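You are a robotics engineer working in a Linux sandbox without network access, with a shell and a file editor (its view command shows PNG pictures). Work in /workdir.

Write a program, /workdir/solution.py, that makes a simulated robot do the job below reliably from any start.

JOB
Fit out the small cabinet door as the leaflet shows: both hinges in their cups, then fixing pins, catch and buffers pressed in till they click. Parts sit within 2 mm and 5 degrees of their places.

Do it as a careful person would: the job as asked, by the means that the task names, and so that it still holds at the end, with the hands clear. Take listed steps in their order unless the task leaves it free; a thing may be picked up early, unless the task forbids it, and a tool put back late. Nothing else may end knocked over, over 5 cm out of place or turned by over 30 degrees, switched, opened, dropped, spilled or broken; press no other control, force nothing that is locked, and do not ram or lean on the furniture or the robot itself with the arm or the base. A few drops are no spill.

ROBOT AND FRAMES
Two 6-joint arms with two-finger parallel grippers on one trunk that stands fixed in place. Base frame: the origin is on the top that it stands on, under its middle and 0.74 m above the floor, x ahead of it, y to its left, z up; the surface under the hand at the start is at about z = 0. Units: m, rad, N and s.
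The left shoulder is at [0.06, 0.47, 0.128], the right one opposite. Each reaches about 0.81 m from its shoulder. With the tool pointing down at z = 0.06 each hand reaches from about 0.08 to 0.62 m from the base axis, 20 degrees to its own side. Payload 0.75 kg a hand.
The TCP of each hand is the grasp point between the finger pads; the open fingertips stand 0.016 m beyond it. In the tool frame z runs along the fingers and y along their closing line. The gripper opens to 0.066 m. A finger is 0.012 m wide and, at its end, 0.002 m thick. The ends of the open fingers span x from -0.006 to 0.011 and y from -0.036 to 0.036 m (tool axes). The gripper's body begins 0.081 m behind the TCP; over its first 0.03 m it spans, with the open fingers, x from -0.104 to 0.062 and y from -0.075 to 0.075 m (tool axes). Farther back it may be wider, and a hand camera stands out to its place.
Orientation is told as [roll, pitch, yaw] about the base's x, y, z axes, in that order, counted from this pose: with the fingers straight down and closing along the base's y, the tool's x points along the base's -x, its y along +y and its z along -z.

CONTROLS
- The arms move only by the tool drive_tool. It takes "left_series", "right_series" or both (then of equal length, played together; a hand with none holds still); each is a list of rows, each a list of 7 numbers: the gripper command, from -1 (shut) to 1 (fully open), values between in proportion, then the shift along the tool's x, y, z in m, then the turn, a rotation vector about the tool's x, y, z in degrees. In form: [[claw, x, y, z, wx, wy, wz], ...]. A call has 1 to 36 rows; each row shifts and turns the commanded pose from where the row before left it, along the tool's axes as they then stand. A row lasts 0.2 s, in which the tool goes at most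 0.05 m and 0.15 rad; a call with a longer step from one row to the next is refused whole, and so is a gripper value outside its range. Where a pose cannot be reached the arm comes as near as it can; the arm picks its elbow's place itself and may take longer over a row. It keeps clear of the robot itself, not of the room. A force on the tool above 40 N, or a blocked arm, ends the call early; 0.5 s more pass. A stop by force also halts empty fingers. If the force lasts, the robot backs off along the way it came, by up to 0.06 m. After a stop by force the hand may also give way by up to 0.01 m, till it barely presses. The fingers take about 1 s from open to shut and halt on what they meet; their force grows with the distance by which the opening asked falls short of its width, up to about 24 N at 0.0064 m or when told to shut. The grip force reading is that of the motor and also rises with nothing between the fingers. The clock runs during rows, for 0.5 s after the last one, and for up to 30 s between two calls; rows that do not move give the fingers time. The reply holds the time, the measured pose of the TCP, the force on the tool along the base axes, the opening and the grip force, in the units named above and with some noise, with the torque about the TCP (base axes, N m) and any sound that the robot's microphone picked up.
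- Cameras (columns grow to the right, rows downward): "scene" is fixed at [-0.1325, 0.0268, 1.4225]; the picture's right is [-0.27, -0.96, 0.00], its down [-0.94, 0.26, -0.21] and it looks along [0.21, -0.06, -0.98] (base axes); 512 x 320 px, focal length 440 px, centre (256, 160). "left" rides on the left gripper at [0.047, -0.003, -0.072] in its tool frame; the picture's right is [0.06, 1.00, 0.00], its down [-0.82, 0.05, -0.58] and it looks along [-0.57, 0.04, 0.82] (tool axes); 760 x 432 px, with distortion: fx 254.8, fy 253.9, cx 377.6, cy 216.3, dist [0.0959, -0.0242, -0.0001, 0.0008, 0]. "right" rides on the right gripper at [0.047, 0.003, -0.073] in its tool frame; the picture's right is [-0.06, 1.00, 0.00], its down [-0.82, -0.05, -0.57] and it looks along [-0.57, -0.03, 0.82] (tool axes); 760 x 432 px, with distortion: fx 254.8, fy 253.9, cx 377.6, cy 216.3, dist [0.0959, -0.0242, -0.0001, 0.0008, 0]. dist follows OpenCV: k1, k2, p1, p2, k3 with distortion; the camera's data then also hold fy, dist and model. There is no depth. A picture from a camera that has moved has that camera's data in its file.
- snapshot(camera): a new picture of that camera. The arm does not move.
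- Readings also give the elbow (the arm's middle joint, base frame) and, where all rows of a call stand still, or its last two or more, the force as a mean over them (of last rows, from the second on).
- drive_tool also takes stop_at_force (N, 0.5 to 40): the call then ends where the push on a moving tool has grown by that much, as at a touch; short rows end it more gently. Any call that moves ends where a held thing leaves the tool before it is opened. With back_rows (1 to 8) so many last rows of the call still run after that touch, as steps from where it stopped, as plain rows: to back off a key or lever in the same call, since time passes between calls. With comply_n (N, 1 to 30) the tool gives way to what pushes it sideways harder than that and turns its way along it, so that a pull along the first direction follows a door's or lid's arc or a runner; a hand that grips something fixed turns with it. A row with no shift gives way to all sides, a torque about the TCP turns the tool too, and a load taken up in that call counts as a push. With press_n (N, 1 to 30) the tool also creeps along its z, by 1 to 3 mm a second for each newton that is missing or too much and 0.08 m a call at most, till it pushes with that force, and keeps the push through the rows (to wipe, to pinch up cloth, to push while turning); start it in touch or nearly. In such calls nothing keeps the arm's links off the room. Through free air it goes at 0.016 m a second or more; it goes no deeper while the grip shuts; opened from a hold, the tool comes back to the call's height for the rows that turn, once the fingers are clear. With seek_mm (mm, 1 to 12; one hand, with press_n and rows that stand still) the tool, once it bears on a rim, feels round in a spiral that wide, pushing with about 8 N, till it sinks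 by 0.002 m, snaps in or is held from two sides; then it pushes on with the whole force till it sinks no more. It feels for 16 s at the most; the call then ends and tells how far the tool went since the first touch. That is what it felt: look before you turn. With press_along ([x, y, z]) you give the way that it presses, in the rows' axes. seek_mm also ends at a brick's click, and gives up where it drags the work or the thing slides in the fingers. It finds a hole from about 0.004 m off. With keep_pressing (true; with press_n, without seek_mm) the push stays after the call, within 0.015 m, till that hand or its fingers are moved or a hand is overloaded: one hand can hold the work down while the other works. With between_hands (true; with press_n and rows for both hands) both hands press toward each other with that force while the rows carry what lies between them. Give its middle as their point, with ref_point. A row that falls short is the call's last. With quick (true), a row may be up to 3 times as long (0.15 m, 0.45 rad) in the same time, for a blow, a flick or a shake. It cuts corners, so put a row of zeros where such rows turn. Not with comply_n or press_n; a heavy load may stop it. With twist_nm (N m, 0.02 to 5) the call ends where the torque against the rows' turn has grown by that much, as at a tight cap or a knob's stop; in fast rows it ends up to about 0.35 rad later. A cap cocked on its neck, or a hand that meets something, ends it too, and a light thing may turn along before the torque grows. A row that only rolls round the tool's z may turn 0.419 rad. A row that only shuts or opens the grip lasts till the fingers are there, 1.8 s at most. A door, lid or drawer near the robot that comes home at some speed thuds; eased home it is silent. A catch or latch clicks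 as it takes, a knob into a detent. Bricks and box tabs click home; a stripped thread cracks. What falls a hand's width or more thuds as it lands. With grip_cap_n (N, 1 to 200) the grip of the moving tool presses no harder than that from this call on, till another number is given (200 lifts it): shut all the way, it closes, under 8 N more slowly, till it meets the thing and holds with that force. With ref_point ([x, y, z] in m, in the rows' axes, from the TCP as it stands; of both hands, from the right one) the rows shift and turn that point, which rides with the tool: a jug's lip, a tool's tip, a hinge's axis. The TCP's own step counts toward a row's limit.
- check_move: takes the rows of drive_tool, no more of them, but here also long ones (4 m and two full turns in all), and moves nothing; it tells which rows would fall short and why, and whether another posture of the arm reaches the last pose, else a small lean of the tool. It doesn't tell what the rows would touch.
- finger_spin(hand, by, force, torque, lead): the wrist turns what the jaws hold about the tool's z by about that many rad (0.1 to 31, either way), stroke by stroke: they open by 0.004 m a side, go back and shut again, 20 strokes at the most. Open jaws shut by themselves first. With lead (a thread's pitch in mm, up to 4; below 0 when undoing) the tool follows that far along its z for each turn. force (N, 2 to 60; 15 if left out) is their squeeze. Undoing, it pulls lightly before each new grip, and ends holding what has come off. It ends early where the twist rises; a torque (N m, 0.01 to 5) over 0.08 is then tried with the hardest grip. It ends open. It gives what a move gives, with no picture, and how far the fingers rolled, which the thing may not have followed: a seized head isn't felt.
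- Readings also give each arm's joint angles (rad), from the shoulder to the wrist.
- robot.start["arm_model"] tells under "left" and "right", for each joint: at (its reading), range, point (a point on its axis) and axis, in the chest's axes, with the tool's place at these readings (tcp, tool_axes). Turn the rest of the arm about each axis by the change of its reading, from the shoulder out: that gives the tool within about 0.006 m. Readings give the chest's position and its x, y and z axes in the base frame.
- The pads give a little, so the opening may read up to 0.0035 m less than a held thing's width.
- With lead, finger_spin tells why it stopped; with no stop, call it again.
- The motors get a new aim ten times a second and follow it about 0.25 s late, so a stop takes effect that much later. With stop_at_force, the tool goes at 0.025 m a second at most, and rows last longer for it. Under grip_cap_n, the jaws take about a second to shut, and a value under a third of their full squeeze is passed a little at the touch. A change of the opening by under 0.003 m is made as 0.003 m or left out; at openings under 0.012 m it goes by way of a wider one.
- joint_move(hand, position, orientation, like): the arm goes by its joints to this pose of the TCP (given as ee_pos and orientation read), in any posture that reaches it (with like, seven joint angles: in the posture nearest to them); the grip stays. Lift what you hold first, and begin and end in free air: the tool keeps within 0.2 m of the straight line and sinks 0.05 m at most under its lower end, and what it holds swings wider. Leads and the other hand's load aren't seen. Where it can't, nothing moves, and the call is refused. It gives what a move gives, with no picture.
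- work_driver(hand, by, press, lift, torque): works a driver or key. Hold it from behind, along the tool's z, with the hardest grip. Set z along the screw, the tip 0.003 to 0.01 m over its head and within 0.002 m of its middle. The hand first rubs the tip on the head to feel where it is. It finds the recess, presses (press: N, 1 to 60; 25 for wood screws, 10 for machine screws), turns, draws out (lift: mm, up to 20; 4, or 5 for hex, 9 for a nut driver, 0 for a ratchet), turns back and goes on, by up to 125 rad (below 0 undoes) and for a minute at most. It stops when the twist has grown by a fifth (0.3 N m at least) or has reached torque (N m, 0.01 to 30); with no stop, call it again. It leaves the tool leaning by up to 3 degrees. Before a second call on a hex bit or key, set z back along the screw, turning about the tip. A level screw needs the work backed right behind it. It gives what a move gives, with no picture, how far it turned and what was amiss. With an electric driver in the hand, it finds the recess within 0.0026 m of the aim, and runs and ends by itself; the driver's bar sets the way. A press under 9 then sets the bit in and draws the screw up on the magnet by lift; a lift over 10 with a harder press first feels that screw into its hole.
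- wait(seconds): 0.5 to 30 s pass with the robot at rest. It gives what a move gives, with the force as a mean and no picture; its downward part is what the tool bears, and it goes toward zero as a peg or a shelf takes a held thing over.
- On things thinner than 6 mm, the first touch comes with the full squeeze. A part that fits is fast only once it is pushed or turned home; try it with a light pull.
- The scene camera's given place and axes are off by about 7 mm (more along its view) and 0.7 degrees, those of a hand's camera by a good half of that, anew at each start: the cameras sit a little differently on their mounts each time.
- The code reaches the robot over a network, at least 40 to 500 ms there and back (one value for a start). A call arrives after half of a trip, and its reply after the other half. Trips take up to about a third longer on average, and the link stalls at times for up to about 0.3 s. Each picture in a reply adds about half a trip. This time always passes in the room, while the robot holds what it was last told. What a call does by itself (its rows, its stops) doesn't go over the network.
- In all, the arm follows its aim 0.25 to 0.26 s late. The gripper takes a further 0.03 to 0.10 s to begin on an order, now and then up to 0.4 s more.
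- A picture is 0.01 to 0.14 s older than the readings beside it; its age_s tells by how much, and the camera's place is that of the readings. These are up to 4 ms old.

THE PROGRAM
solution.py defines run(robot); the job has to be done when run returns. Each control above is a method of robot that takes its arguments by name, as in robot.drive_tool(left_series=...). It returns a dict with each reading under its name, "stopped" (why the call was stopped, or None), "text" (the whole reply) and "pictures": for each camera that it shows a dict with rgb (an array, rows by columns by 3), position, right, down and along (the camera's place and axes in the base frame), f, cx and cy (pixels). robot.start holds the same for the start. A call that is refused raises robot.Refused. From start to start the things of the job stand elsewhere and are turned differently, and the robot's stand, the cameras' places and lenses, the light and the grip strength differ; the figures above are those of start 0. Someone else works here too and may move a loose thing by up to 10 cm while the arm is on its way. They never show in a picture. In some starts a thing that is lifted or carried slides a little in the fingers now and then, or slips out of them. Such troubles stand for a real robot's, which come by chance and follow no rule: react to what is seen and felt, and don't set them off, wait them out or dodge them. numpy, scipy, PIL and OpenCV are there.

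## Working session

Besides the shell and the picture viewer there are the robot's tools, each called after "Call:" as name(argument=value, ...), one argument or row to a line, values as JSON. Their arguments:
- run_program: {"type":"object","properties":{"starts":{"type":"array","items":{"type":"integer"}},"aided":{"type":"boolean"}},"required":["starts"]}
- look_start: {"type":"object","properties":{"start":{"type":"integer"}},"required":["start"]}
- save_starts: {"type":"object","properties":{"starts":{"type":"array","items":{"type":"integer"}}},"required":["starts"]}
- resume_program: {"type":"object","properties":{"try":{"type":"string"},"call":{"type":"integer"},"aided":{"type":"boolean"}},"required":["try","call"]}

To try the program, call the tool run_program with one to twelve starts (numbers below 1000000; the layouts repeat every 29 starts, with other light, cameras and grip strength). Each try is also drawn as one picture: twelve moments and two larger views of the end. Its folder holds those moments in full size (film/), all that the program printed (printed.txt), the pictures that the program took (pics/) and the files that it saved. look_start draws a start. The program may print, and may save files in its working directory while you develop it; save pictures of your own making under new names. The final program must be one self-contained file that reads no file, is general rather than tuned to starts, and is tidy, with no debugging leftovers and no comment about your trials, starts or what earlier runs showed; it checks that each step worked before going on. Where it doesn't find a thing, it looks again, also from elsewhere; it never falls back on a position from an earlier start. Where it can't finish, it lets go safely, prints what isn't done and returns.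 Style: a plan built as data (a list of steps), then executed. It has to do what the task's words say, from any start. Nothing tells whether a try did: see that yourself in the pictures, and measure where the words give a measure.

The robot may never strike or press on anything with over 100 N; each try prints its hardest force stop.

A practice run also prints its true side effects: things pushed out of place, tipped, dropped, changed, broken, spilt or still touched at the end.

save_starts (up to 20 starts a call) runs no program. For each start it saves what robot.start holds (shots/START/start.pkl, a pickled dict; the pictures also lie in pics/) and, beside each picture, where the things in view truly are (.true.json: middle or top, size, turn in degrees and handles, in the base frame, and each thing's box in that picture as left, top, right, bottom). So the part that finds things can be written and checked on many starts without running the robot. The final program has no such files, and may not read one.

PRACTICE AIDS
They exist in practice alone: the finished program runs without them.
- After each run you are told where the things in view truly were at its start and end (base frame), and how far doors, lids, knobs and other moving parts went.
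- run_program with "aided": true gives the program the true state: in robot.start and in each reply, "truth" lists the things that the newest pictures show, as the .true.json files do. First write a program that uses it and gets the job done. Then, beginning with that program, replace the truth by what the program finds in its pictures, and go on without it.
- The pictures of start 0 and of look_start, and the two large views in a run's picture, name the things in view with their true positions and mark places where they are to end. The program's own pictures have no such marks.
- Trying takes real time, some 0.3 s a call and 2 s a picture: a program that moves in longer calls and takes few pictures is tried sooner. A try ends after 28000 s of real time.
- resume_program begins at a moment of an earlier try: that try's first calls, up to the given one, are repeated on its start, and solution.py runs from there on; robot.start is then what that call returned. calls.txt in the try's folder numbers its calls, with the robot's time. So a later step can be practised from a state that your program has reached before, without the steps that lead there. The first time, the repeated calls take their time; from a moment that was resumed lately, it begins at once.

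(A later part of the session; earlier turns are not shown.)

```bash
cd /workdir && md5sum /tmp/final_a.py && cat src/*.py | md5sum && wc -l src/*.py && cat src/70_plan.py
```

```text
22945838b2cab6d7e3e8a65c95ae23b2  /tmp/final_a.py
22945838b2cab6d7e3e8a65c95ae23b2  -
  118 src/10_geometry.py
  317 src/20_arm.py
  140 src/30_view.py
  103 src/40_door.py
  321 src/50_parts.py
  169 src/60_bench.py
  194 src/70_plan.py
  240 src/80_eyes.py
  351 src/90_work.py
 1953 total


# ---------------------------------------------------------------- choosing poses and ways

HOVER = 0.022               # how far over its work the hand stops to look
RELEASE_GAP = 0.004
# Bends of the shoulder and the elbow that lift a way over what is under it, the smallest first.
DETOURS = sorted((np.array([0, shoulder, elbow, 0, 0, 0]) for shoulder in (0, -0.07, -0.15, -0.3, -0.5, 0.15)
                  for elbow in (0, -0.08, -0.18, -0.35, -0.6, 0.2)), key=np.linalg.norm)
GRIP_LEANS = (0, 12, -12, 24, -24, 36, -34, 48, -42, 54)
# The hand's axes for pressing, each with its lean.
STANCES = [(tool_axes(azimuth * DEG, lean * DEG, side * DEG), lean) for azimuth in range(0, 360, 15)
           for lean in GRIP_LEANS for side in (0, 12, -12, 24, -24, 36, -36)]


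def ranked(options):
    """The options that have a score above zero in their first place, the best first."""
    return sorted((option for option in options if option[0] > 0), key=lambda option: -option[0])


def fingertip_height(tool, width):
    return min(carry(tool, finger_points(width, side, (16,)))[:, 2].min() for side in (1, -1))


@dataclass(eq=False)
class Hold:
    """One way for an arm to take a part."""
    arm: Arm
    grip: Grip
    flip: int
    lean: float
    gap: float

    @property
    def opening(self):
        return self.grip.width * MM + 2 * self.gap

    def tool(self, part):
        across = self.flip * part.pose[:3, :3] @ self.grip.axis
        down = unit(across[2] * across - UP)
        axes = np.c_[np.cross(across, down), across, down] @ rot(-Y * self.lean)
        contact = np.array([3 + 4 * self.lean, 0, 10]) * MM
        tool = frame(carry(part.pose, np.array(self.grip.centre) * MM) - axes @ contact, axes)
        return shifted(tool, UP * max(0, part.bottom + 0.0012 - fingertip_height(tool, self.opening)))

    def held(self, part):
        """The part in the tool's axes."""
        return Part(part.kind, part.kind.righted(inverse(self.tool(part)) @ part.pose, -UP))


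class Planner:
    """Lists what the arms can do on the bench, the easiest way first."""

    def __init__(self, bench, arms):
        self.bench, self.arms = bench, arms

    def ease(self, arm, tool, width, rise=0.0, ignore=(), room=0.006):
        """From 0 to 1, how freely the arm takes a pose, and the one that much over it."""
        joints = [arm.joints_for(shifted(tool, UP * height)) for height in {0.0, rise}]
        slack = ramp(min(map(arm.slack, joints)), 0.01, 0.15)
        return slack and np.sqrt(slack) * ramp(min(self.bench.clearance(arm, q, width, ignore=ignore)
                                                   for q in joints), 0.0005, room)

    def routes(self, arm, goal, width, held=None):
        """Ways to some joint positions that keep clear of things, the lowest first."""
        def room(q):
            return self.bench.clearance(arm, q, width, held) if arm.slack(q) > -0.04 else -1.0

        shares = np.linspace(0, 1, 2 * len(arm.joint_line(arm.q, goal)) + 6)
        line = arm.q + shares[:, None] * (goal - arm.q)
        arch = np.sin(np.pi * shares) ** 0.8
        ends = np.interp(shares, [0, 0.15, 0.85, 1], [min(room(arm.q), 0.012), 0.012, 0.012, min(room(goal), 0.012)])
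        for give, detour in itertools.product((0.002, 0.008), DETOURS):
            path = line + arch[:, None] * detour
            if all(room(path[k]) > ends[k] - give for k in np.argsort(-arch)):
                yield arm.in_rows(path)

    def viewpoints(self, place, distance, arms, wish):
        """Tool poses that show a place from some distance; wish(arm, axes, ray) rates each from 0 to 1."""
        options = []
        for arm, azimuth, lean in itertools.product(arms, range(0, 360, 20), (12, 0, -12, -24, -36, -48, 25)):
            axes = tool_axes(bearing(place - arm.shoulder) + azimuth * DEG, lean * DEG)
            ray = axes @ rot(-Y * 12 * DEG) @ UP
            tool = frame(place - distance * ray - axes @ arm.mount()[:3, 3], axes)
            rating = wish(arm, axes, ray)
            options.append((rating and rating * self.ease(arm, tool, OPENING, room=0.015), arm, tool))
        return ranked(options)

    def fetchings(self, part):
        """Ways to take a part in order to move it."""
        options, grips = [], part.kind.grips
        if part.kind.symmetry > 2 and abs(part.pose[2, 2]) > 0.95:
            grips = [replace(grips[0], axis=heading(angle * DEG)) for angle in range(0, 180, 15)]
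        for grip in sorted((grip for grip in grips if abs(part.pose[2, :3] @ grip.axis) < 0.6),
                           key=lambda grip: -grip.merit):
            if sum(score > grip.merit for score, _ in options) >= 14:
                break
            for arm, flip, lean in itertools.product(self.arms, (1, -1), GRIP_LEANS):
                holds = [Hold(arm, grip, flip, lean * DEG, gap * MM) for gap in (6.5, 4, 2.5)]
                merit = grip.merit * np.cos(lean * DEG) ** 2
                options += ranked((merit * self.ease(arm, hold.tool(part), hold.opening, HOVER), hold)
                                  for hold in holds)[:1]
        return ranked(options)

    def outlook(self, arm, tool):
        """From 0.5 to 1, how well the hand's camera sees the door's rim beyond the fingertips."""
        right, down, along = carry(inverse(tool @ arm.mount()) @ self.bench.door, DOOR_RIM).T
        return ramp(np.sum((np.abs(right) < 1.4 * along) & (np.abs(down + 0.5 * along) < 0.3 * along)), -12, 12)

    def seatings(self, arm, held, seat, width, ignore=()):
        """Ways to bring a held part to its seat, each as the seat's pose turned to suit."""
        options = []
        for turn in np.arange(0, 360, max(15, 360 // held.kind.symmetry)) * DEG:
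            goal = seat @ frame(axes=rot(UP * turn))
            tool = goal @ inverse(held.pose)
            tool = shifted(tool, UP * stop_height(tool, goal))
            ease = self.ease(arm, tool, width + 2 * RELEASE_GAP, 0.03, ignore)
            options.append((ease * self.outlook(arm, shifted(tool, UP * held.kind.depth)), goal))
        return ranked(options)

    def fitting_holds(self, part, seat):
        """The holds in which an arm can bring a part of this kind to a seat."""
        options = []
        for arm, (rank, lean) in itertools.product(self.arms, enumerate(part.kind.leans)):
            hold = Hold(arm, part.kind.grips[0], 1, lean * DEG, 0.0065)
            ways = self.seatings(arm, hold.held(Part(part.kind, part.kind.lying(np.zeros(3), 0))), seat,
                                 hold.grip.width * MM, [part])
            options.append((ways[0][0] * 0.9 ** rank if ways else 0, hold))
        return ranked(options)

    def direct_holds(self, part, fitting_holds):
        """Those of the holds that take a part from the door as it lies, leaning to suit where it is tipped."""
        if not self.bench.level(part.place) or abs(part.pose[2, 1]) > 0.15:
            return []
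        holds = [(score, replace(hold, lean=hold.lean + part.kind.tipped(part.pose))) for score, hold in fitting_holds]
        eases = [self.ease(hold.arm, hold.tool(part), hold.opening, HOVER) for _, hold in holds]
        return ranked((score * ease, hold) for (score, hold), ease in zip(holds, eases) if ease > 0.2)

    def spots(self, part, holds):
        """Free poses on the door for a part to lie in, rated by how well one of the holds takes it there."""
        options = []
        for x, y in itertools.product((-0.01, -0.04, 0.015), (0, -0.055, 0.055)):
            lying = [Part(part.kind, self.bench.door @ part.kind.lying(np.array([x, y, 0]), yaw))
                     for yaw in np.arange(0, 360, 15) * DEG]
            scores = np.array([max((score * self.ease(hold.arm, hold.tool(spot), hold.opening, HOVER, [part])
                                    for score, hold in holds[:2]), default=0) for spot in lying])
            for spot, score in zip(lying, ndimage.minimum_filter1d(scores, 3, mode="wrap") + 0.3 * scores):
                room = self.bench.from_low(carry(spot.pose, spot.kind.corners), [part]).min()
                options.append(((score + 0.02) * ramp(room, 0.004, 0.02) * (1 - np.hypot(x, y)), spot.pose))
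        return ranked(options)

    def placings(self, arm, held, width, spots, ignore=()):
        """Ways to lay a held part down in one of the spots."""
        options = [(0, None)]
        for score, spot in spots:
            if score > 0.7 * max(option[0] for option in options):
                tool = spot @ inverse(held.pose)
                options.append((score * self.ease(arm, tool, width + 2 * RELEASE_GAP, HOVER, ignore), spot))
        return ranked(options)

    def pressings(self, top, wish=lambda axes: 1.0):
        """Tool poses with the shut fingertips on a point; wish(axes) rates each from 0 to 1."""
        options = []
        for merit, axes, lean in ranked((wish(axes) * axes[2, 2] ** 6 * (1 - 0.01 * abs(lean)), axes, lean)
                                        for axes, lean in STANCES):
            if sum(option[0] > merit for option in options) >= 20:
                break
            tool = frame(top - axes @ (np.array([3 + 4.5 * np.sign(lean), 0, 16]) * MM), axes)
            options += ranked((merit * self.ease(arm, shifted(tool, UP * 0.004), 0.0, 0.03), arm, tool)
                              for arm in self.arms)
        return ranked(options)

    def draggings(self, part):
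        """Tool poses with the fingertips on a part's back, best astride it and both at one height."""
        grip = part.kind.grips[0]
        back = np.r_[carry(part.pose, np.array(grip.centre) * MM)[:2], carry(part.pose, part.kind.points)[:, 2].max()]
        return self.pressings(back, lambda axes: (0.05 + (axes[:, 1] @ part.pose[:3, :3] @ grip.axis) ** 6)
                              * (1 - abs(axes[2, 1])) ** 4)

    def way_out(self, part):
        """The short shift that gives a part the most room; of equal ones, that toward the door's middle."""
        def room(shift):
            corners = carry(part.pose, part.kind.corners) + shift
            return min(self.bench.from_low(corners, [part]).min(), 0.3 * self.bench.from_tall(corners).min(),
                       0.3 * self.bench.from_robot(corners).min(), 0.02)

        inward = unit(self.bench.door[:3, 3] - part.place)
        return max((0.022 * heading(angle * DEG) for angle in range(0, 360, 15)),
                   key=lambda shift: room(shift / 3) + room(shift) + 0.1 * shift @ inward)


def stop_height(tool, seat):
    """How far short of its seat a part has to be let go, for the fingertips to stay off the face."""
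    return max(0.0, seat[2, 3] + 0.0012 - fingertip_height(tool, 0.02))
```

```bash
cd /workdir && cat src/90_work.py
```

```text
# ---------------------------------------------------------------- the work

FINGERTIP = np.array([3, 0, 16]) * MM
FLANGE_MIDDLE = np.array([-11, 0, 2.5]) * MM
HARDEST_PUSH = 35
ATTEMPTS = 12


@dataclass(eq=False)
class Step:
    name: str
    kind: Kind
    seat: np.ndarray        # in the door's axes
    force: float            # how hard it is pushed at first, N
    through: "Step" = None  # the hinge that a pin goes through
    part: Part = None       # what has been set into its hole
    heard: int = 0          # the clicks that had been heard before that
    presses: int = 0
    attempts: int = 0
    done: bool = False


def make_plan():
    """The leaflet's steps, in its order."""
    hinges = [Step(f"hinge {n + 1}", HINGE, frame(cup), 7) for n, cup in enumerate(CUPS)]
    pins = [Step(f"fixing pin {n + 1}", PIN, frame(hole + UP * 0.0025), 26, hinges[n // 2])
            for n, hole in enumerate(PIN_HOLES)]
    catch = Step("catch", CATCH, frame(np.mean(CATCH_HOLES, axis=0)), 32)
    buffers = [Step(f"buffer {n + 1}", BUFFER, frame(hole), 28) for n, hole in enumerate(BUFFER_HOLES)]
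    return [*hinges, *pins, catch, *buffers]


class Hands(Eyes):
    """Takes parts up and puts them down."""

    def __init__(self, robot):
        super().__init__(robot)
        self.snags = []         # places at which a part could not be taken

    def snags_at(self, part):
        return sum(np.linalg.norm(place - part.place) < 0.015 for place in self.snags)

    def lower(self, arm, goal, pace=0.004, firm=5.0, within=0.001):
        """Go down to a pose with care, unless something bears the hand; gives how far over it that has ended."""
        for _ in range(4):
            arm.slide(goal, pace, stop_at_force=22)
            self.check_grip(arm)
            if arm.pose[2, 3] - goal[2, 3] < within or arm.force[2] > firm:
                break
        return arm.pose[2, 3] - goal[2, 3]

    def rise(self, arm, height=0.03):
        goal = shifted(arm.pose, UP * height)
        arm.slide(goal, 0.008)
        if goal[2, 3] - arm.pose[2, 3] > 0.006:
            arm.slide(goal)
        self.check_grip(arm)

    def check_grip(self, arm):
        """Where the held part has gone from the fingers, it is to be looked for under them."""
        if arm.held and arm.width < 0.002:
            kind, place, arm.held = arm.held.kind, arm.pose[:3, 3] * [1, 1, 0], None
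            self.bench.loose.append(Part(kind, kind.lying(place + UP * self.bench.level(place), 0), 1.0))
            raise Trouble(f"the {kind.name} slipped out of the fingers")

    def pick(self, part, holds, anyhow=False):
        """Take a part in the first of the holds that an arm gets to; gives that arm, if there is one."""
        skipped = 3 * self.snags_at(part) % max(len(holds), 1)
        for hold in holds[skipped:] + holds[:skipped]:
            if self.travel(hold.arm, shifted(hold.tool(part), UP * HOVER), hold.opening, hold.tool(part)):
                break
        else:
            return None
        self.snags.append(part.place)
        arm = hold.arm
        doubt = leeway(1, 0.7, 1, 3) if self.bench.level(part.place) else leeway(2.5, 1, 2, 5)
        seen = fit_part([self.look(arm)], part.kind, part.pose, doubt, 8)
        if seen.match < 0.3:
            raise Trouble(f"the {part.kind.name} has moved")
        part.pose = seen.pose
        tool = hold.tool(part)
        for pause, stop, within in ((HOVER - 0.006, 0.004, 1.0 * MM), (0.003, 0.0, 0.8 * MM)):
            arm.settle(shifted(tool, UP * pause), within=within, tries=3)
            if self.lower(arm, shifted(tool, UP * stop), within=0.0015) > 0.0025:
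                raise Trouble(f"something keeps the fingers from the {part.kind.name}")
        if arm.force[2] > 5:
            arm.slide(shifted(arm.pose, UP * 0.0008))
        if not arm.open_to(0):
            arm.open_to(0)
        width = hold.grip.width * MM
        if not (0.003 if anyhow else width - 0.004) < arm.width < width + 0.002:
            raise Trouble(f"the fingers did not close on the {part.kind.name} as they should")
        arm.held = hold.held(part)
        arm.held.pose = arm.grasp = shifted(arm.held.pose, (inverse(arm.pose) @ tool)[:3, 3] * [1, 0, 1])
        self.bench.forget(part)
        self.snags = [place for place in self.snags if np.linalg.norm(place - part.place) > 0.03]
        self.rise(arm)
        return arm

    def drag(self, part):
        """Draw a part that cannot be gripped into the open, with the fingertips on its back."""
        self.snags.append(part.place)
        for _, arm, tool in self.planner.draggings(part)[:40]:
            if self.travel(arm, shifted(tool, UP * HOVER), 0.65 * min(part.kind.grips[0].width, 15) * MM, tool):
                break
        else:
            raise Trouble(f"no hand gets at the {part.kind.name}")
        shift = self.planner.way_out(part)
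        arm.settle(shifted(tool, UP * 0.004), FINGERTIP, tries=4)
        for depth in np.arange(0.002, 0.009, 0.0012):
            self.lower(arm, shifted(tool, -UP * depth), 0.002)
            if arm.force[2] > 5:
                break
        arm.slide(shifted(arm.pose, shift), 0.003, stop_at_force=22)
        arm.ease_off()
        self.rise(arm)
        part.pose = shifted(part.pose, shift)
        return part

    def look_in_hand(self, arm):
        """See where the hand is over the door, and how the part sits in its fingers, in which it may have slid."""
        self.check_grip(arm)
        view, kind = self.look(arm), arm.held.kind
        tool = view.pose @ inverse(view.mount)
        doubt = np.kron(np.eye(2), tool[:3, :3]) @ np.diag([2 * MM, 0.8 * MM, 2 * MM, 1 * DEG, 3 * DEG, 1 * DEG])
        seen = fit_part([view], kind, tool @ arm.grasp, doubt, 8)
        if seen.match > 0.25:
            arm.held.pose = inverse(tool) @ seen.pose

    def let_go(self, arm):
        """Open a little; gives the part as it was left."""
        arm.ease_off()
        part = Part(arm.held.kind, arm.pose @ arm.held.pose, 1.0)
        arm.held = None
        arm.open_to(arm.width + 0.001 + 2 * RELEASE_GAP)
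        return part

    def touch_down(self, arm, tool):
        """Lower the held part from a pose onto what is under it; gives how far over the level face it rests."""
        part = Part(arm.held.kind, tool @ arm.held.pose)
        tool = shifted(tool, UP * (self.bench.level(part.place) - part.bottom))
        if self.lower(arm, tool) < 0.001 or arm.force[2] < 5:
            self.lower(arm, shifted(tool, -UP * 0.004), 0.002, firm=4)
        return arm.pose[2, 3] - tool[2, 3]

    def lay_down(self, arm, spots):
        """Lay the held part on the door, in the best of the spots that the arm gets to and finds free."""
        for last in (False, False, True):
            for _, spot in self.planner.placings(arm, arm.held, arm.width, spots)[:12]:
                tool = spot @ inverse(arm.held.pose)
                if self.travel(arm, shifted(tool, UP * HOVER), then=tool):
                    break
            else:
                raise Trouble(f"the {arm.held.kind.name} cannot be laid on the door")
            self.look_in_hand(arm)
            if self.touch_down(arm, tool) < 0.006 or last:
                break
            self.rise(arm)
            spots = [(score, other) for score, other in spots if np.linalg.norm((other - spot)[:2, 3]) > 0.035]
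        return self.leave(arm)

    def leave(self, arm):
        part = self.let_go(arm)
        self.bench.loose.append(part)
        self.rise(arm)
        return part

    def recover(self):
        """Get each hand empty and out of the way."""
        def back_off(arm):
            if not arm.held and arm.opening == 0 and arm.width > 0.002:
                arm.open_to(arm.width + 2 * RELEASE_GAP)
            if arm.pose[2, 3] < 0.07:
                self.rise(arm)

        def lay_aside(arm):
            if arm.held:
                self.lay_down(arm, self.planner.spots(arm.held, []))

        def set_down(arm):
            if arm.held:
                self.touch_down(arm, arm.pose)
                self.leave(arm)

        for remedy, arm in itertools.product((self.check_grip, back_off, lay_aside, set_down, self.park), self.arms):
            try:
                remedy(arm)
            except SETBACKS as trouble:
                print(trouble)


class Fitter(Hands):
    """Carries out the steps."""

    @property
    def clicks(self):
        return sum(arm.clicks for arm in self.arms)

    def find(self, kind):
        """The clearest loose part of this kind; one that is on the door already counts for more."""
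        if not any(part.kind is kind and self.snags_at(part) < 3 for part in self.bench.loose):
            self.survey()
        parts = [part for part in self.bench.loose if part.kind is kind]
        if not parts:
            raise Trouble(f"no loose {kind.name} is to be seen")
        return self.inspect(max(parts, key=lambda part: part.match * (1.6 if self.bench.level(part.place) else 1)
                                - 0.2 * self.snags_at(part)))

    def stage(self, part, fitting_holds):
        """Move a part onto the door, turned so that a hand can take it to fit it; from a tight place, into the open."""
        if self.snags_at(part) % 3 == 2:
            return self.drag(part)
        spots, options = self.planner.spots(part, fitting_holds), [(0, None)]
        for score, hold in self.planner.fetchings(part)[:80]:
            handy = 0.3
            if score > max(option[0] for option in options):
                ways = self.planner.placings(hold.arm, hold.held(part), hold.grip.width * MM, spots, [part])
                handy = min(ways[0][0], 1) ** 0.5 if ways else 0
            options.append((score * handy, hold))
        arm = self.pick(part, [hold for _, hold in ranked(options)], anyhow=True)
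        return self.lay_down(arm, spots) if arm else self.drag(part)

    def insert(self, arm, seat):
        """Set the held part into its hole as far as it goes freely, and let go."""
        kind = arm.held.kind

        def tool(height):
            return shifted(goal, UP * height) @ inverse(arm.held.pose)

        for _, goal in self.planner.seatings(arm, arm.held, seat, arm.width)[:8]:
            if self.travel(arm, tool(kind.depth + 0.012), then=tool(0)):
                break
        else:
            raise Trouble(f"the {kind.name} cannot be brought to its place")
        for attempt in range(6):
            aim = 0.0013 * heading(attempt * np.pi / 2) * (attempt > 1)
            for height in (0.004, 0.003):
                self.look_in_hand(arm)
                arm.settle(shifted(tool(kind.depth + height), aim), carry(arm.held.pose, -UP * kind.depth))
            end = max(kind.proud, stop_height(tool(0), goal))
            if all(self.lower(arm, shifted(tool(height), aim), 0.002, firm=9, within=0.0015)
                   < min(0.003, 0.45 * (kind.depth - height)) for height in (max(end, kind.depth - 0.006), end)):
                self.let_go(arm)
                self.rise(arm)
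                return Part(kind, goal)
            arm.slide(tool(kind.depth + 0.006), 0.004)
        raise Trouble(f"the {kind.name} does not find its hole")

    def set_in(self, step):
        """Find a part for the step, lay it right for the hand if need be, and set it into its hole."""
        seat = self.bench.door @ step.seat
        for part in self.bench.loose:
            if part.kind is step.kind and np.linalg.norm(part.place - seat[:3, 3]) < 0.035:
                if self.seen_in_hole(Part(step.kind, seat))[0]:
                    self.bench.forget(part)
                    return Part(step.kind, seat)
        part = self.find(step.kind)
        holds = self.planner.fitting_holds(part, seat)
        for _ in range(4):
            if arm := self.pick(part, [hold for _, hold in self.planner.direct_holds(part, holds)]):
                return self.insert(arm, seat)
            part = self.inspect(self.stage(part, holds))
        raise Trouble(f"the {step.kind.name} does not come to lie right")

    def press(self, part, force):
        """Push a part home with the shut fingertips; gives how far it still stands out."""
        top = carry(part.pose, FLANGE_MIDDLE if part.kind is HINGE else UP * part.kind.top)
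        for _, arm, tool in self.planner.pressings(top + UP * part.kind.proud)[:20]:
            if self.travel(arm, shifted(tool, UP * 0.025), 0.0, tool):
                break
        else:
            raise Trouble(f"no hand gets over the {part.kind.name}")
        self.look(arm)
        arm.slide(shifted(tool, UP * 0.009))
        self.look(arm)
        for _ in range(3):
            if arm.settle(shifted(tool, UP * 0.005), FINGERTIP) < 0.0013:
                break
        clicks = arm.clicks
        self.lower(arm, shifted(tool, -UP * 0.001), 0.002, within=0.003)
        fingertip = carry(inverse(tool), top + UP * part.kind.proud)
        reached = arm.push(fingertip, force if arm.clicks == clicks else 0)
        self.rise(arm)
        return reached[2] - top[2]

    def seen_in_hole(self, part):
        """Look from above, and if need be from aside too, whether a part stands in its hole; and how it is seen."""
        kind, views = part.kind, []
        doubt = leeway(1.5, 1 + kind.proud / MM / 2, 2, 3)
        for needed in (0.65, 0.42):
            views.append(self.close_view(part, *views))
            seen = fit_part(views, kind, shifted(part.pose, UP * kind.proud / 2), doubt, 6)
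            off = twist_between(part.pose, seen.pose)
            if seen.match > needed and np.linalg.norm(off[:2]) < 0.003 and (kind is not HINGE or abs(off[5]) < 4 * DEG):
                return True, seen
        return False, seen

    def check(self, step, felt=True):
        """Where a step's part is not both felt and seen in its hole, it counts as loose again."""
        stands, seen = self.seen_in_hole(step.part)
        if not (felt and stands):
            self.bench.forget(step.part)
            self.bench.loose.append(replace(seen, match=1.0))
            step.part, step.done = None, False
            raise Trouble(f"the {seen.kind.name} does not stand in its hole")

    def fit(self, step, plan):
        """Carry out one step, or what is left of it."""
        if step.part is None:
            if step.through and not any(other.done and other.through is step.through for other in plan):
                self.check(step.through)
            step.part, step.heard, step.presses = self.set_in(step), self.clicks, 0
            self.bench.fitted.append(step.part)
        growth = 1 if step.kind is HINGE else 4
        left = self.press(step.part, min(step.force + growth * step.presses, HARDEST_PUSH))
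        step.presses += 1
        if step.kind is HINGE or self.clicks == step.heard:
            self.check(step, felt=left > -0.005)
            if left > 0.003 or step.kind is not HINGE and (step.presses < 4 or left > 0.0015):
                raise Trouble(f"the {step.kind.name} has not gone home")
            if step.kind is not HINGE:
                print(f"{step.name}: it is as deep as it should be, but no click was heard")
        step.done = True

    def work_through(self, plan):
        """Do the first step that is still open, over and over, till all are done or one has failed too often."""
        for _ in range(ATTEMPTS * len(plan)):
            step = next((step for step in plan if not step.done), None)
            if step is None or step.attempts == ATTEMPTS:
                return
            step.attempts += 1
            try:
                self.fit(step, plan)
            except SETBACKS as trouble:
                print(f"{step.name}: {trouble}")
                self.recover()


def run(robot):
    fitter, plan = Fitter(robot), make_plan()
    try:
        fitter.calibrate()
        fitter.survey()
        fitter.work_through(plan)
    except SETBACKS as trouble:
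        print(trouble)
    fitter.recover()
    undone = [step.name for step in plan if not step.done]
    print("Not done: " + ", ".join(undone) if undone else "The door is fitted out.")
```

```bash
cd /workdir && cat src/20_arm.py src/60_bench.py
```

```text
# ---------------------------------------------------------------- the arm

ROWS_A_CALL = 36
WAIST_LIMIT = 1.325                 # farther inward the arm meets the robot's body
SAG = np.array([0, 3.2, 2.2, 0, 0, 0]) * 1e-3                # rad per N m of own weight
GIVE = np.array([3.2, 6.3, 3.2, 25, 25, 25]) * 1e-3          # rad per N m of a push
STICTION = np.array([2.6, 17.5, 5.8, 2.8, 2.8, 2.0]) * 1e-3  # rad of command lost to friction
JERK = np.array([1.6, 1.8, 2.4, 2.8, 2.8, 3.5]) * 1e-3       # rad by which a small move scatters
# Spread of the calibration: base pose, joint zeros, joint flex, camera mount.
CALIBRATION_SPREAD = np.r_[[10 * MM] * 2, 3 * MM, [0.5 * DEG] * 2, 2 * DEG,
                           [1.0 * DEG] * 3, [3.0 * DEG] * 2, 4.0 * DEG,
                           [0.001] * 2, 0.01, [5 * MM] * 3, [0.5 * DEG] * 3]


class Kinematics:
    """Closed-form model of one arm, with a calibration from read joints to the true pose."""

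    def __init__(self, start, side):
        model = start["arm_model"][side]
        points = np.array(model["point"]) + start["chest position"]
        upper = points[3] - points[1]
        self.shoulder = points[1]
        self.upper = np.linalg.norm(upper)
        self.fore = np.linalg.norm(points[5] - points[3])
        self.hand = np.linalg.norm(np.array(model["tcp"]) - model["point"][5])
        forward = np.cross(model["axis"][1], UP)
        self.crook = np.arctan2(upper @ forward, upper[2]) - model["at"][1]
        self.limits = np.array(model["range"])[[0, 1, 3, 4, 5, 6]] + [0.06, -0.06]
        self.limits[0] = -WAIST_LIMIT, WAIST_LIMIT
        self.calibration = np.zeros(len(CALIBRATION_SPREAD))

    def links(self, q):
        """Elbow, wrist and tool pose of the ideal arm."""
        waist = rot(UP * q[0])
        fore = waist @ rot(Y * (q[1] + q[2]))
        elbow = self.shoulder + self.upper * waist @ rot(Y * (q[1] + self.crook))[:, 2]
        wrist = elbow + self.fore * fore[:, 2]
        axes = fore @ rot(UP * q[3]) @ rot(Y * q[4]) @ rot(UP * q[5])
        return elbow, wrist, frame(wrist + self.hand * axes[:, 2], axes)

    def ideal_pose(self, q):
        return self.links(q)[2]

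    def ideal_joints(self, pose):
        """Joints of the ideal arm for a tool pose, elbow up; at full stretch where it is too far."""
        wrist = pose[:3, 3] - self.hand * pose[:3, 2] - self.shoulder
        span = np.linalg.norm(wrist)
        bend = np.arccos(np.clip((span ** 2 - self.upper ** 2 - self.fore ** 2) / (2 * self.upper * self.fore), -1, 1))
        upper = (np.arctan2(np.hypot(*wrist[:2]), wrist[2])
                 - np.arctan2(self.fore * np.sin(bend), self.upper + self.fore * np.cos(bend)))
        waist = bearing(wrist)
        rest = (rot(UP * waist) @ rot(Y * (upper + bend))).T @ pose[:3, :3]
        return np.array([waist, upper - self.crook, bend + self.crook, bearing(rest[:, 2]),
                         np.arccos(np.clip(rest[2, 2], -1, 1)), np.arctan2(rest[2, 1], -rest[2, 0])])

    def weight(self, q):
        """Rough torque of the arm's own weight on each pitch joint, N m."""
        upper = self.upper * np.sin(q[1] + self.crook)
        fore = self.fore * np.sin(q[1] + q[2])
        hand = 0.09 * np.sin(q[1] + q[2] + q[4] * np.cos(q[3]))
        wrist = 7.8 * hand
        elbow = wrist + 11.5 * fore
        return np.array([0, elbow + 20.7 * upper, elbow, 0, wrist, 0])

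    def joint_errors(self, q, calibration):
        flex = np.zeros(6)
        flex[[1, 2, 4]] = calibration[12:15]
        return calibration[6:12] + flex * self.weight(q)

    def base_error(self, calibration):
        return nudged(frame(self.shoulder), calibration[:6]) @ frame(-self.shoulder)

    def true_pose(self, q, calibration=None):
        calibration = self.calibration if calibration is None else calibration
        return self.base_error(calibration) @ self.ideal_pose(q + self.joint_errors(q, calibration))

    def joints_for(self, pose):
        """Read joints that put the tool at a true pose."""
        q = self.ideal_joints(inverse(self.base_error(self.calibration)) @ pose)
        q = q - self.joint_errors(q - self.calibration[6:12], self.calibration)
        return np.r_[q[:5], wrap(q[5])]

    def slack(self, q):
        """How far the joints keep from their ends, from full stretch and from a straight wrist."""
        return min(np.min(q - self.limits[:, 0]), np.min(self.limits[:, 1] - q),
                   q[2] - self.crook - 0.25, q[4] - 0.15, 2.2 - abs(q[3]))


class Arm(Kinematics):
    """Moves one arm in true poses, making up for sag and joint friction."""

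    def __init__(self, robot, side):
        super().__init__(robot.start, side)
        self.robot, self.side = robot, side
        self.outward = 1 if side == "left" else -1
        self.opening = OPENING          # as asked for
        self.held = None                # the part in its fingers, in the tool's axes
        self.grasp = None               # that part's pose when the fingers closed
        self.clicks = 0                 # how many it has heard
        self.stiction = STICTION.copy()
        self.play = np.zeros(6)         # where each joint stands within its friction, -1 to 1
        self.drift = np.eye(4)          # what the last picture found beyond the calibration
        self.sightings = []
        self.white = np.ones(3)         # the colour that its camera gives to white
        self.take(robot.start)
        self.given_mount = inverse(self.ideal_pose(self.q)) @ camera_pose(robot.start["pictures"][side])

    def take(self, reply):
        """Keep the readings of a reply."""
        self.reply = reply
        axes = Rotation.from_euler("xyz", reply[self.side + "_orientation"]).as_matrix()
        self.q = self.ideal_joints(frame(reply[self.side + "_ee_pos"], axes @ np.diag([-1, 1, -1])))
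        self.width = reply[self.side + "_grip_width"]
        self.force = np.array(reply[self.side + "_wrist_force"])

    @property
    def pose(self):
        return self.drift @ self.true_pose(self.q)

    @property
    def claw(self):
        return float(np.clip(2 * self.opening / OPENING - 1, -1, 1))

    def mount(self, calibration=None):
        """The camera's pose in the tool's axes."""
        calibration = self.calibration if calibration is None else calibration
        return nudged(self.given_mount, calibration[15:21])

    def joints_at(self, pose):
        q = self.joints_for(inverse(self.drift) @ pose)
        if self.slack(q) < -0.03:
            raise Trouble(f"the {self.side} arm cannot reach there")
        return q

    def friction(self, q):
        loaded = np.ones(6)
        loaded[1] = 0.45 + 0.55 * abs(self.weight(q)[1]) / 7.0
        return self.stiction * loaded

    def command_for(self, q, play):
        return q - SAG * self.weight(q) + self.friction(q) * play

    def rows_through(self, commands):
        poses = [self.ideal_pose(c) for c in commands]
        steps = [inverse(a) @ b for a, b in zip(poses, poses[1:])]
        return [np.r_[self.claw, step[:3, 3], rotvec(step[:3, :3]) / DEG].round(7).tolist() for step in steps]

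    def row_shares(self, path):
        """Each step of a way through joint positions, as a share of the longest row that the robot takes."""
        steps = np.array([twist_between(a, b) for a, b in itertools.pairwise(map(self.ideal_pose, path))])
        return np.maximum(np.linalg.norm(steps[:, :3], axis=1) / 0.05, np.linalg.norm(steps[:, 3:], axis=1) / 0.15)

    def in_rows(self, path):
        """A way through joint positions, in even steps that each suit one row."""
        marks = np.r_[0, np.cumsum(self.row_shares(path) / 0.62 + 1e-6)]
        at = np.linspace(0, marks[-1], int(marks[-1]) + 2)[1:]
        return list(np.stack([np.interp(at, marks, column) for column in np.transpose(path)], -1))

    def joint_line(self, start, goal):
        return self.in_rows(np.linspace(start, goal, 12))

    def drive(self, commands, **options):
        """Play the steps from each commanded joint position to the next; False where that ended early or fell short."""
        steps = zip(commands, commands[1:], self.row_shares(commands))
        rows = self.rows_through([commands[0], *(between for first, second, share in steps
                                                 for between in np.linspace(first, second, 2 + int(share / 0.9))[1:])])
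        for first in range(0, len(rows), ROWS_A_CALL):
            try:
                self.take(self.robot.drive_tool(**{self.side + "_series": rows[first:first + ROWS_A_CALL]}, **options))
            except self.robot.Refused as refusal:
                raise Trouble(f"a move of the {self.side} arm was refused: {refusal}") from refusal
            self.clicks += bool(re.search(r"heard:.*(snap|click)", self.reply["text"]))
            if self.reply["stopped"] or "out of reach" in self.reply["text"]:
                return False
        return True

    def commands_along(self, path):
        """What to command for a way from here through joint positions, and the joints' play at its end."""
        play, marks = 0.4 * self.play, self.q
        commands = [self.command_for(self.q, self.play)]
        for index, q in enumerate(path):
            ahead = path[min(index + 1, len(path) - 1)] - marks
            play = np.where(np.abs(ahead) > 0.0007, np.sign(ahead), play)
            marks = np.where(np.abs(q - marks) > 0.0007, q, marks)
            commands.append(self.command_for(q, play))
        return commands, play

    def follow(self, path, **options):
        """Go through a list of joint positions, one row for each, and learn from the lag how the joints stick."""
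        start, before = self.q, self.play
        commands, play = self.commands_along(path)
        done = self.drive(commands, **options)
        lag = (commands[-1] - self.command_for(self.q, 0)) / self.friction(self.q)
        if not done:
            self.play = 0.5 * play
        elif np.abs(path[-1] - start).max() > 0.08:
            self.play = play
        else:
            driven = np.abs(play) == 1
            stuck = driven & ((self.q - start) * play < 0.001)
            self.play = np.clip(np.where(driven, 0.6 * lag + 0.4 * play, lag), -2, 2)
            self.play = np.where(stuck, 0.85 * play, self.play)
            turning = driven & (play * before < 0)
            self.stiction *= np.where(turning, 1 + 0.2 * np.clip(lag * play - 1, -0.4, 0.4), 1)
            self.stiction = np.clip(self.stiction, 0.5 * STICTION, 1.8 * STICTION)
        return done

    def objections(self, path):
        """Where the robot, with its fingers as they are, finds a way out of reach or too near to itself.

        Gives whether it does so anywhere, and whether at the way's end.
        """
        commands = self.commands_along(path)[0]
        rows = self.rows_through(commands[:-2:1 + len(commands) // 30] + commands[-2:])
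        try:
            text = self.robot.check_move(**{self.side + "_series": rows})["text"]
        except self.robot.Refused:
            return True, False
        short = re.search(r"would fall short: row ([\d, ]+)", text)
        return bool(short), bool(short) and int(short[1].split(",")[-1]) >= len(rows) - 1

    def slide(self, goal, pace=0.015, **options):
        """Take the tool to a true pose along a straight line."""
        start = self.pose
        twist = twist_between(start, goal)
        count = int(max(np.linalg.norm(twist[:3]) / pace, np.linalg.norm(twist[3:]) / 0.08)) + 1
        path = [self.joints_at(nudged(start, twist * (k + 1) / count)) for k in range(count)]
        return self.follow(path, **options)

    def settle(self, goal, point=(0, 0, 0.012), within=0.6 * MM, tries=8):
        """Correct in free air till a point of the tool is where the goal pose puts it.

        The joints move in small jerks, so each correction uses as few of them as it can.
        Gives the distance that is left.
        """
        def miss(change):
            pose = self.drift @ self.true_pose(self.q + change)
            return np.r_[(carry(pose, point) - carry(goal, point)) * [1, 1, 0.7],
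                         0.025 * twist_between(goal, pose)[3:]]

        for attempt in range(tries + 1):
            error, slope = gradient(miss, 6)
            left = np.linalg.norm(error)
            if left < within * (1 + attempt / tries / 2) or attempt == tries:
                return left
            options = []
            for chosen in list(itertools.product((0, 1), repeat=6))[1:]:
                change = -np.linalg.lstsq(slope * chosen, error, rcond=None)[0] * chosen
                change = np.sign(change) * np.maximum(np.abs(change), 0.7 * JERK)
                scatter = np.sum((slope * chosen * JERK) ** 2)
                options.append((np.sum((error + slope @ change) ** 2) + 0.6 * scatter, change))
            change = min(options, key=lambda option: option[0])[1]
            steps = 2 + int(np.abs(change).max() / 0.04)
            self.follow([self.q + change * min(k + 1, steps) / steps for k in range(steps + 1)])

    def slope_at(self, point):
        """How a point of the tool shifts and turns with each joint."""
        tip = self.pose @ frame(point)
        return gradient(lambda d: twist_between(tip, self.drift @ self.true_pose(self.q + d) @ frame(point)), 6)[1]

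    def push(self, point, most):
        """Push straight down with a point of the tool, harder step by step, till a click or that force.

        Each joint is commanded ahead by what it yields, so the point does not wander. Gives where it got to.
        """
        start, clicks = carry(self.pose, point), self.clicks
        command = self.command_for(self.q, self.play)
        for _ in range(22):
            moved, slope = carry(self.pose, point) - start, self.slope_at(point)
            change = np.linalg.solve(slope, np.r_[-0.6 * moved[:2], np.zeros(4)]) - 3.0 * GIVE * slope[2]
            done = self.drive(np.linspace(command, command + change, 3))
            command = command + change
            if not done or self.clicks > clicks or self.force[2] > most or moved[2] < -0.016:
                break
        reached, self.play = carry(self.pose, point), np.zeros(6)
        if done:
            self.drive(np.linspace(command, self.command_for(self.q, 0), 4))
        return reached

    def ease_off(self):
        """Take back a downward push without lifting the tool."""
        for _ in range(2):
            if self.force[2] > 3.5:
                self.drive(np.linspace(self.q, self.q + (self.force[2] - 2) * GIVE * self.slope_at(np.zeros(3))[2], 3))
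                self.play = np.clip(self.play, -0.8, 0.8)

    def open_to(self, width):
        self.opening = width
        return self.drive([self.q, self.q])

    def snapshot(self):
        """A picture, placed where the calibration expects the camera."""
        picture = self.robot.snapshot(camera=self.side)["pictures"][self.side]
        q = self.ideal_joints(camera_pose(picture) @ inverse(self.given_mount))
        return View(picture, self.true_pose(q) @ self.mount(), q, self.mount(), self.width, self.white)

    def learn(self, view, information):
        """Add a camera pose that was measured on the door to the calibration."""
        doubt = np.linalg.inv(information + np.eye(6)) + leeway(0.3, 0.3, 0.07, 0.07) ** 2
        self.sightings.append((view.q, view.pose, np.linalg.cholesky(np.linalg.inv(doubt)).T))
        self.calibrate()

    def calibrate(self):
        """Fit the calibration to all camera poses measured on the door so far."""
        def misses(calibration):
            mount = self.mount(calibration)
            return np.array([root @ twist_between(seen, self.true_pose(q, calibration) @ mount)
                             for q, seen, root in self.sightings])

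        for _ in range(3):
            miss, slope = gradient(lambda d: misses(self.calibration + d), len(self.calibration), 1e-6)
            trust = 1 / (1 + np.sum(miss ** 2, axis=1) / max(20, 3 * np.median(np.sum(miss ** 2, axis=1))))
            normal = np.einsum("n,nij,nik->jk", trust, slope, slope) + np.diag(CALIBRATION_SPREAD ** -2)
            pull = np.einsum("n,nij,ni->j", trust, slope, miss) + self.calibration / CALIBRATION_SPREAD ** 2
            self.calibration = self.calibration - np.linalg.solve(normal, pull)


# ---------------------------------------------------------------- the bench

CELL = 0.002
GROUND = np.stack(np.meshgrid(np.arange(-0.1, 0.72, CELL), np.arange(-0.76, 0.76, CELL), [0.0],
                              indexing="ij"), -1)[:, :, 0]
RACK_TOP = 0.018
LEAFLET_HALF = np.array([0.0965, 0.21])
LEAFLET_TOP = 0.265
# The robot's round pieces: radius and height to keep clear of, and the radius that shows at the top.
TRUNK = [(0.05, 0.05, 0.05), (0.045, 2.0, 0.045)]
ARM_FOOT = [(0.109, 0.084, 0.07), (0.064, 0.11, 0.06), (0.04, 0.17, 0.04)]
LINK_RADII = np.array([0.045, 0.04, 0.04, 0.04, 0.04, 0.045, 0.04, 0.032])
FINGER_DEPTHS = (16, 13, 9, 4, -2, -9, -17, -26, -35, -47, -55, -68, -81)
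# The gripper's rail, its motor block and its camera, as balls in the tool's axes.
BODY = np.vstack([np.insert(block((-32, 0, 32), np.linspace(-75, 75, 9), (-81, -115)), 3, 0.004, axis=1),
                  np.insert(block((-104, -88, -70, -50), (-25, -8, 8, 25), (-81, -108, -135)), 3, 0.004, axis=1),
                  np.array([[56, -8, -85, 17], [56, 8, -85, 17]]) * MM])


def on_ground(image, points):
    return sample(image, (points[..., 1::-1] - GROUND[0, 0, 1::-1]) / CELL, 0)


def outside(mask):
    """For each cell of the ground, how far it lies outside a mask; below 0 within it."""
    cells = ndimage.distance_transform_edt(~mask) - ndimage.distance_transform_edt(mask)
    return np.float32(CELL * (cells - 0.5 * np.sign(cells)))


def beside_or_above(aside, above):
    return np.hypot(np.maximum(aside, 0), np.maximum(above, 0)) + np.minimum(np.maximum(aside, above), 0)


class Bench:
    """What stands and lies on the table, as far as it has been seen."""

    def __init__(self, door, arms):
        self.door = door
        self.posts = np.array([(0, 0, *body) for body in TRUNK]
                              + [(*arm.shoulder[:2], *body) for arm in arms for body in ARM_FOOT])
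        self.loose, self.fitted = [], []
        self.votes = np.zeros((3, *GROUND.shape[:2]))
        self.leaflet = door @ frame([DOOR_HALF[0] + LEAFLET_HALF[0] + 0.01, 0, -DOOR_TOP])
        self.leaflet_width = 0.38      # till it has been found
        self.from_racks = np.ones(GROUND.shape[:2], np.float32)
        self.from_walls = outside(np.abs(GROUND[..., 1]) > 0.58)

    def add(self, view):
        """Let a picture vote on which cells are bare table and which are racks."""
        yellow = np.float32((view.warmth > 0.3) & (view.redness < -0.05))
        wood = np.float32((view.warmth > 0.25) & (view.redness > -0.08))
        foot, top = view.project(GROUND + UP * 0.002), view.project(GROUND + UP * 0.012)
        steep = view.pose[2, 3] / np.linalg.norm(GROUND - view.pose[:3, 3], axis=2)
        weight = sample(view.free, foot, 0) * sample(view.free, top, 0) * steep ** 8
        self.votes += weight * np.array([np.ones_like(weight), sample(wood, foot, 0),
                                         sample(yellow, foot, 0) * sample(yellow, top, 0)])

    def map_out(self):
        """Turn the votes into racks, walls and the leaflet's place."""
        seen = self.votes[0] > 1e-4
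        wood, yellow = self.votes[1:] / (self.votes[0] + 1e-9) > 0.5
        racks = convex_patches(morphed(yellow, cv2.MORPH_OPEN, 3), 20)
        self.from_racks = outside(racks & (from_rim(self.door, GROUND) > 0))
        nearest_seen = tuple(ndimage.distance_transform_edt(~seen, return_distances=False, return_indices=True))
        covered = morphed(~(wood | yellow)[nearest_seen], cv2.MORPH_OPEN, 21) > 0
        walls = covered & (np.abs(GROUND[..., 1]) > 0.5) & (GROUND[..., 0] > 0.22)
        walls[GROUND[:, 0, 0] <= 0.22] = walls[np.abs(GROUND[:, 0, 0] - 0.25).argmin()]
        self.from_walls = outside(walls | (np.abs(GROUND[..., 1]) > 0.72))
        self.find_leaflet(np.float32(covered) - 0.5)

    def find_leaflet(self, covered):
        """Match the front half of its foot to the covered patch behind the door."""
        grid = np.stack(np.meshgrid(np.arange(-0.021, 0.1, 0.006), np.arange(-0.249, 0.25, 0.006), [0]), -1)
        grid = grid.reshape(-1, 3)
        sign = np.where((grid[:, 0] > 0) & (np.abs(grid[:, 1]) < LEAFLET_HALF[1]), 1.0, -1.0)
        grid[:, 0] -= LEAFLET_HALF[0]
        best = np.r_[self.leaflet[:2, 3] + [0.05, 0], 0]
        changes = np.array(list(itertools.product(np.linspace(-1, 1, 11), repeat=3))) * [0.08, 0.2, 0.3]
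        for reach in (1.0, 0.2, 0.05):
            tried = best + reach * changes
            scores = [on_ground(covered, carry(frame([x, y, 0], rot(UP * yaw)), grid)) @ sign for x, y, yaw in tried]
            best = tried[np.argmax(scores)]
        self.leaflet, self.leaflet_width = frame([*best[:2], 0], rot(UP * best[2])), LEAFLET_HALF[1]

    def level(self, points):
        """The height of the face under points."""
        return np.where(from_rim(self.door, points) < 0, DOOR_TOP, 0.0)

    def forget(self, part):
        self.loose, self.fitted = ([other for other in parts if other is not part]
                                   for parts in (self.loose, self.fitted))

    def missing(self, kind):
        return kind.count - sum(part.kind is kind for part in self.fitted)

    def parts(self):
        """The fitted parts, and the loose ones that are to be believed: clear enough, and not too many."""
        believed = []
        for part in best_first(self.loose):
            spare = self.missing(part.kind) - sum(other.kind is part.kind for other in believed)
            if self.missing(part.kind) and part.match > (0.5 if spare > 0 else 0.75):
                believed.append(part)
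        return self.fitted + believed

    def from_leaflet(self, points):
        """How far points are from the leaflet, which stands like a tent; all behind its ridge counts as taken."""
        x, y, z = carry(inverse(self.leaflet), points).T
        slope = unit(np.array([LEAFLET_TOP, LEAFLET_HALF[0]]))
        return beside_or_above(np.abs(y) - self.leaflet_width,
                               np.maximum((-x - LEAFLET_HALF[0]) * slope[0] + z * slope[1], z - LEAFLET_TOP))

    def from_tall(self, points):
        """How far points are from the walls and the leaflet, less a margin."""
        return np.minimum(on_ground(self.from_walls, points), self.from_leaflet(points)) - 0.004

    def from_robot(self, points):
        """How far points are from the robot's trunk and the feet of its arms."""
        aside = np.linalg.norm(points[:, None, :2] - self.posts[:, :2], axis=2) - self.posts[:, 2]
        return beside_or_above(aside, points[:, 2:] - self.posts[:, 3]).min(axis=1)

    def from_low(self, points, ignore=()):
        """How far points are from the racks, the door's sides and the parts."""
        rim = from_rim(self.door, points)
        distance = np.minimum(beside_or_above(on_ground(self.from_racks, points), points[:, 2] - RACK_TOP),
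                              np.where(rim > 0, beside_or_above(rim, points[:, 2] - DOOR_TOP), 1))
        for part in self.parts():
            near = np.linalg.norm(points - part.place, axis=1) < part.kind.radius + 0.04
            if near.any() and part not in ignore:
                apart = box_distance(carry(inverse(part.pose), points[near]), part.kind.boxes)
                distance[near] = np.minimum(distance[near], apart)
        return distance

    def bodies(self):
        """The leaflet and the robot's fixed pieces, each as points on a convex body."""
        heights = np.linspace(0, 1, 12)
        leaflet = np.array([(side * (1 - up) * LEAFLET_HALF[0], y * LEAFLET_HALF[1], up * LEAFLET_TOP)
                            for side in (1, -1) for y in np.linspace(-1, 1, 9) for up in heights])
        posts = [turned(np.linspace((radius - 4, 0), (shown, min(top, 400)), 12), x, y)
                 for x, y, radius, top, shown in self.posts / MM]
        return [carry(self.leaflet, leaflet), *posts]

    def could_lie(self, place):
        """Whether a loose part could be at this place."""
        point = np.r_[place[:2], 0.004][None]
        return -0.03 < place[0] < 0.66 and self.from_tall(point)[0] > 0.002 and self.from_robot(point)[0] > -0.012

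    def clearance(self, arm, q, width, held=None, ignore=()):
        """How much room the arm has to spare; its fingertips may come close to the face under them.

        The robot keeps off itself by its readings, so that room is needed in the read pose too.
        That room and the room to the tall things count half, since they are less sure.
        """
        elbow, wrist, tool = arm.links(q)
        corner = arm.shoulder + rot(UP * q[0]) @ rot(Y * q[1]) @ UP * arm.upper * np.cos(arm.crook)
        links = np.vstack([np.linspace(elbow, wrist, 6), (wrist + tool[:3, 3] - 0.13 * tool[:3, 2]) / 2, corner])
        links = carry(arm.base_error(arm.calibration), links)
        spare = np.min(np.minimum(self.from_tall(links), links[:, 2] - 0.03) - LINK_RADII)

        fingers = np.concatenate([finger_points(width, side, FINGER_DEPTHS, 4) for side in (1, -1)])
        load = carry(held.pose, held.kind.corners) if held else np.zeros((0, 3))
        hand = np.concatenate([fingers, load, BODY[:, :3]])
        points = carry(arm.true_pose(q), hand)
        points[:len(fingers), 2] += 0.004 * (fingers[:, 2] > 0.008)
        radii = np.r_[np.zeros(len(fingers) + len(load)), BODY[:, 3]]
        sure = [points[:, 2] - self.level(points), self.from_low(points, ignore), self.from_robot(points) + 0.008]
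        unsure = [self.from_tall(points), self.from_robot(carry(tool, hand)) + 0.005]
        return min(spare, np.min(sure - radii), 0.5 * np.min(unsure - radii))
```

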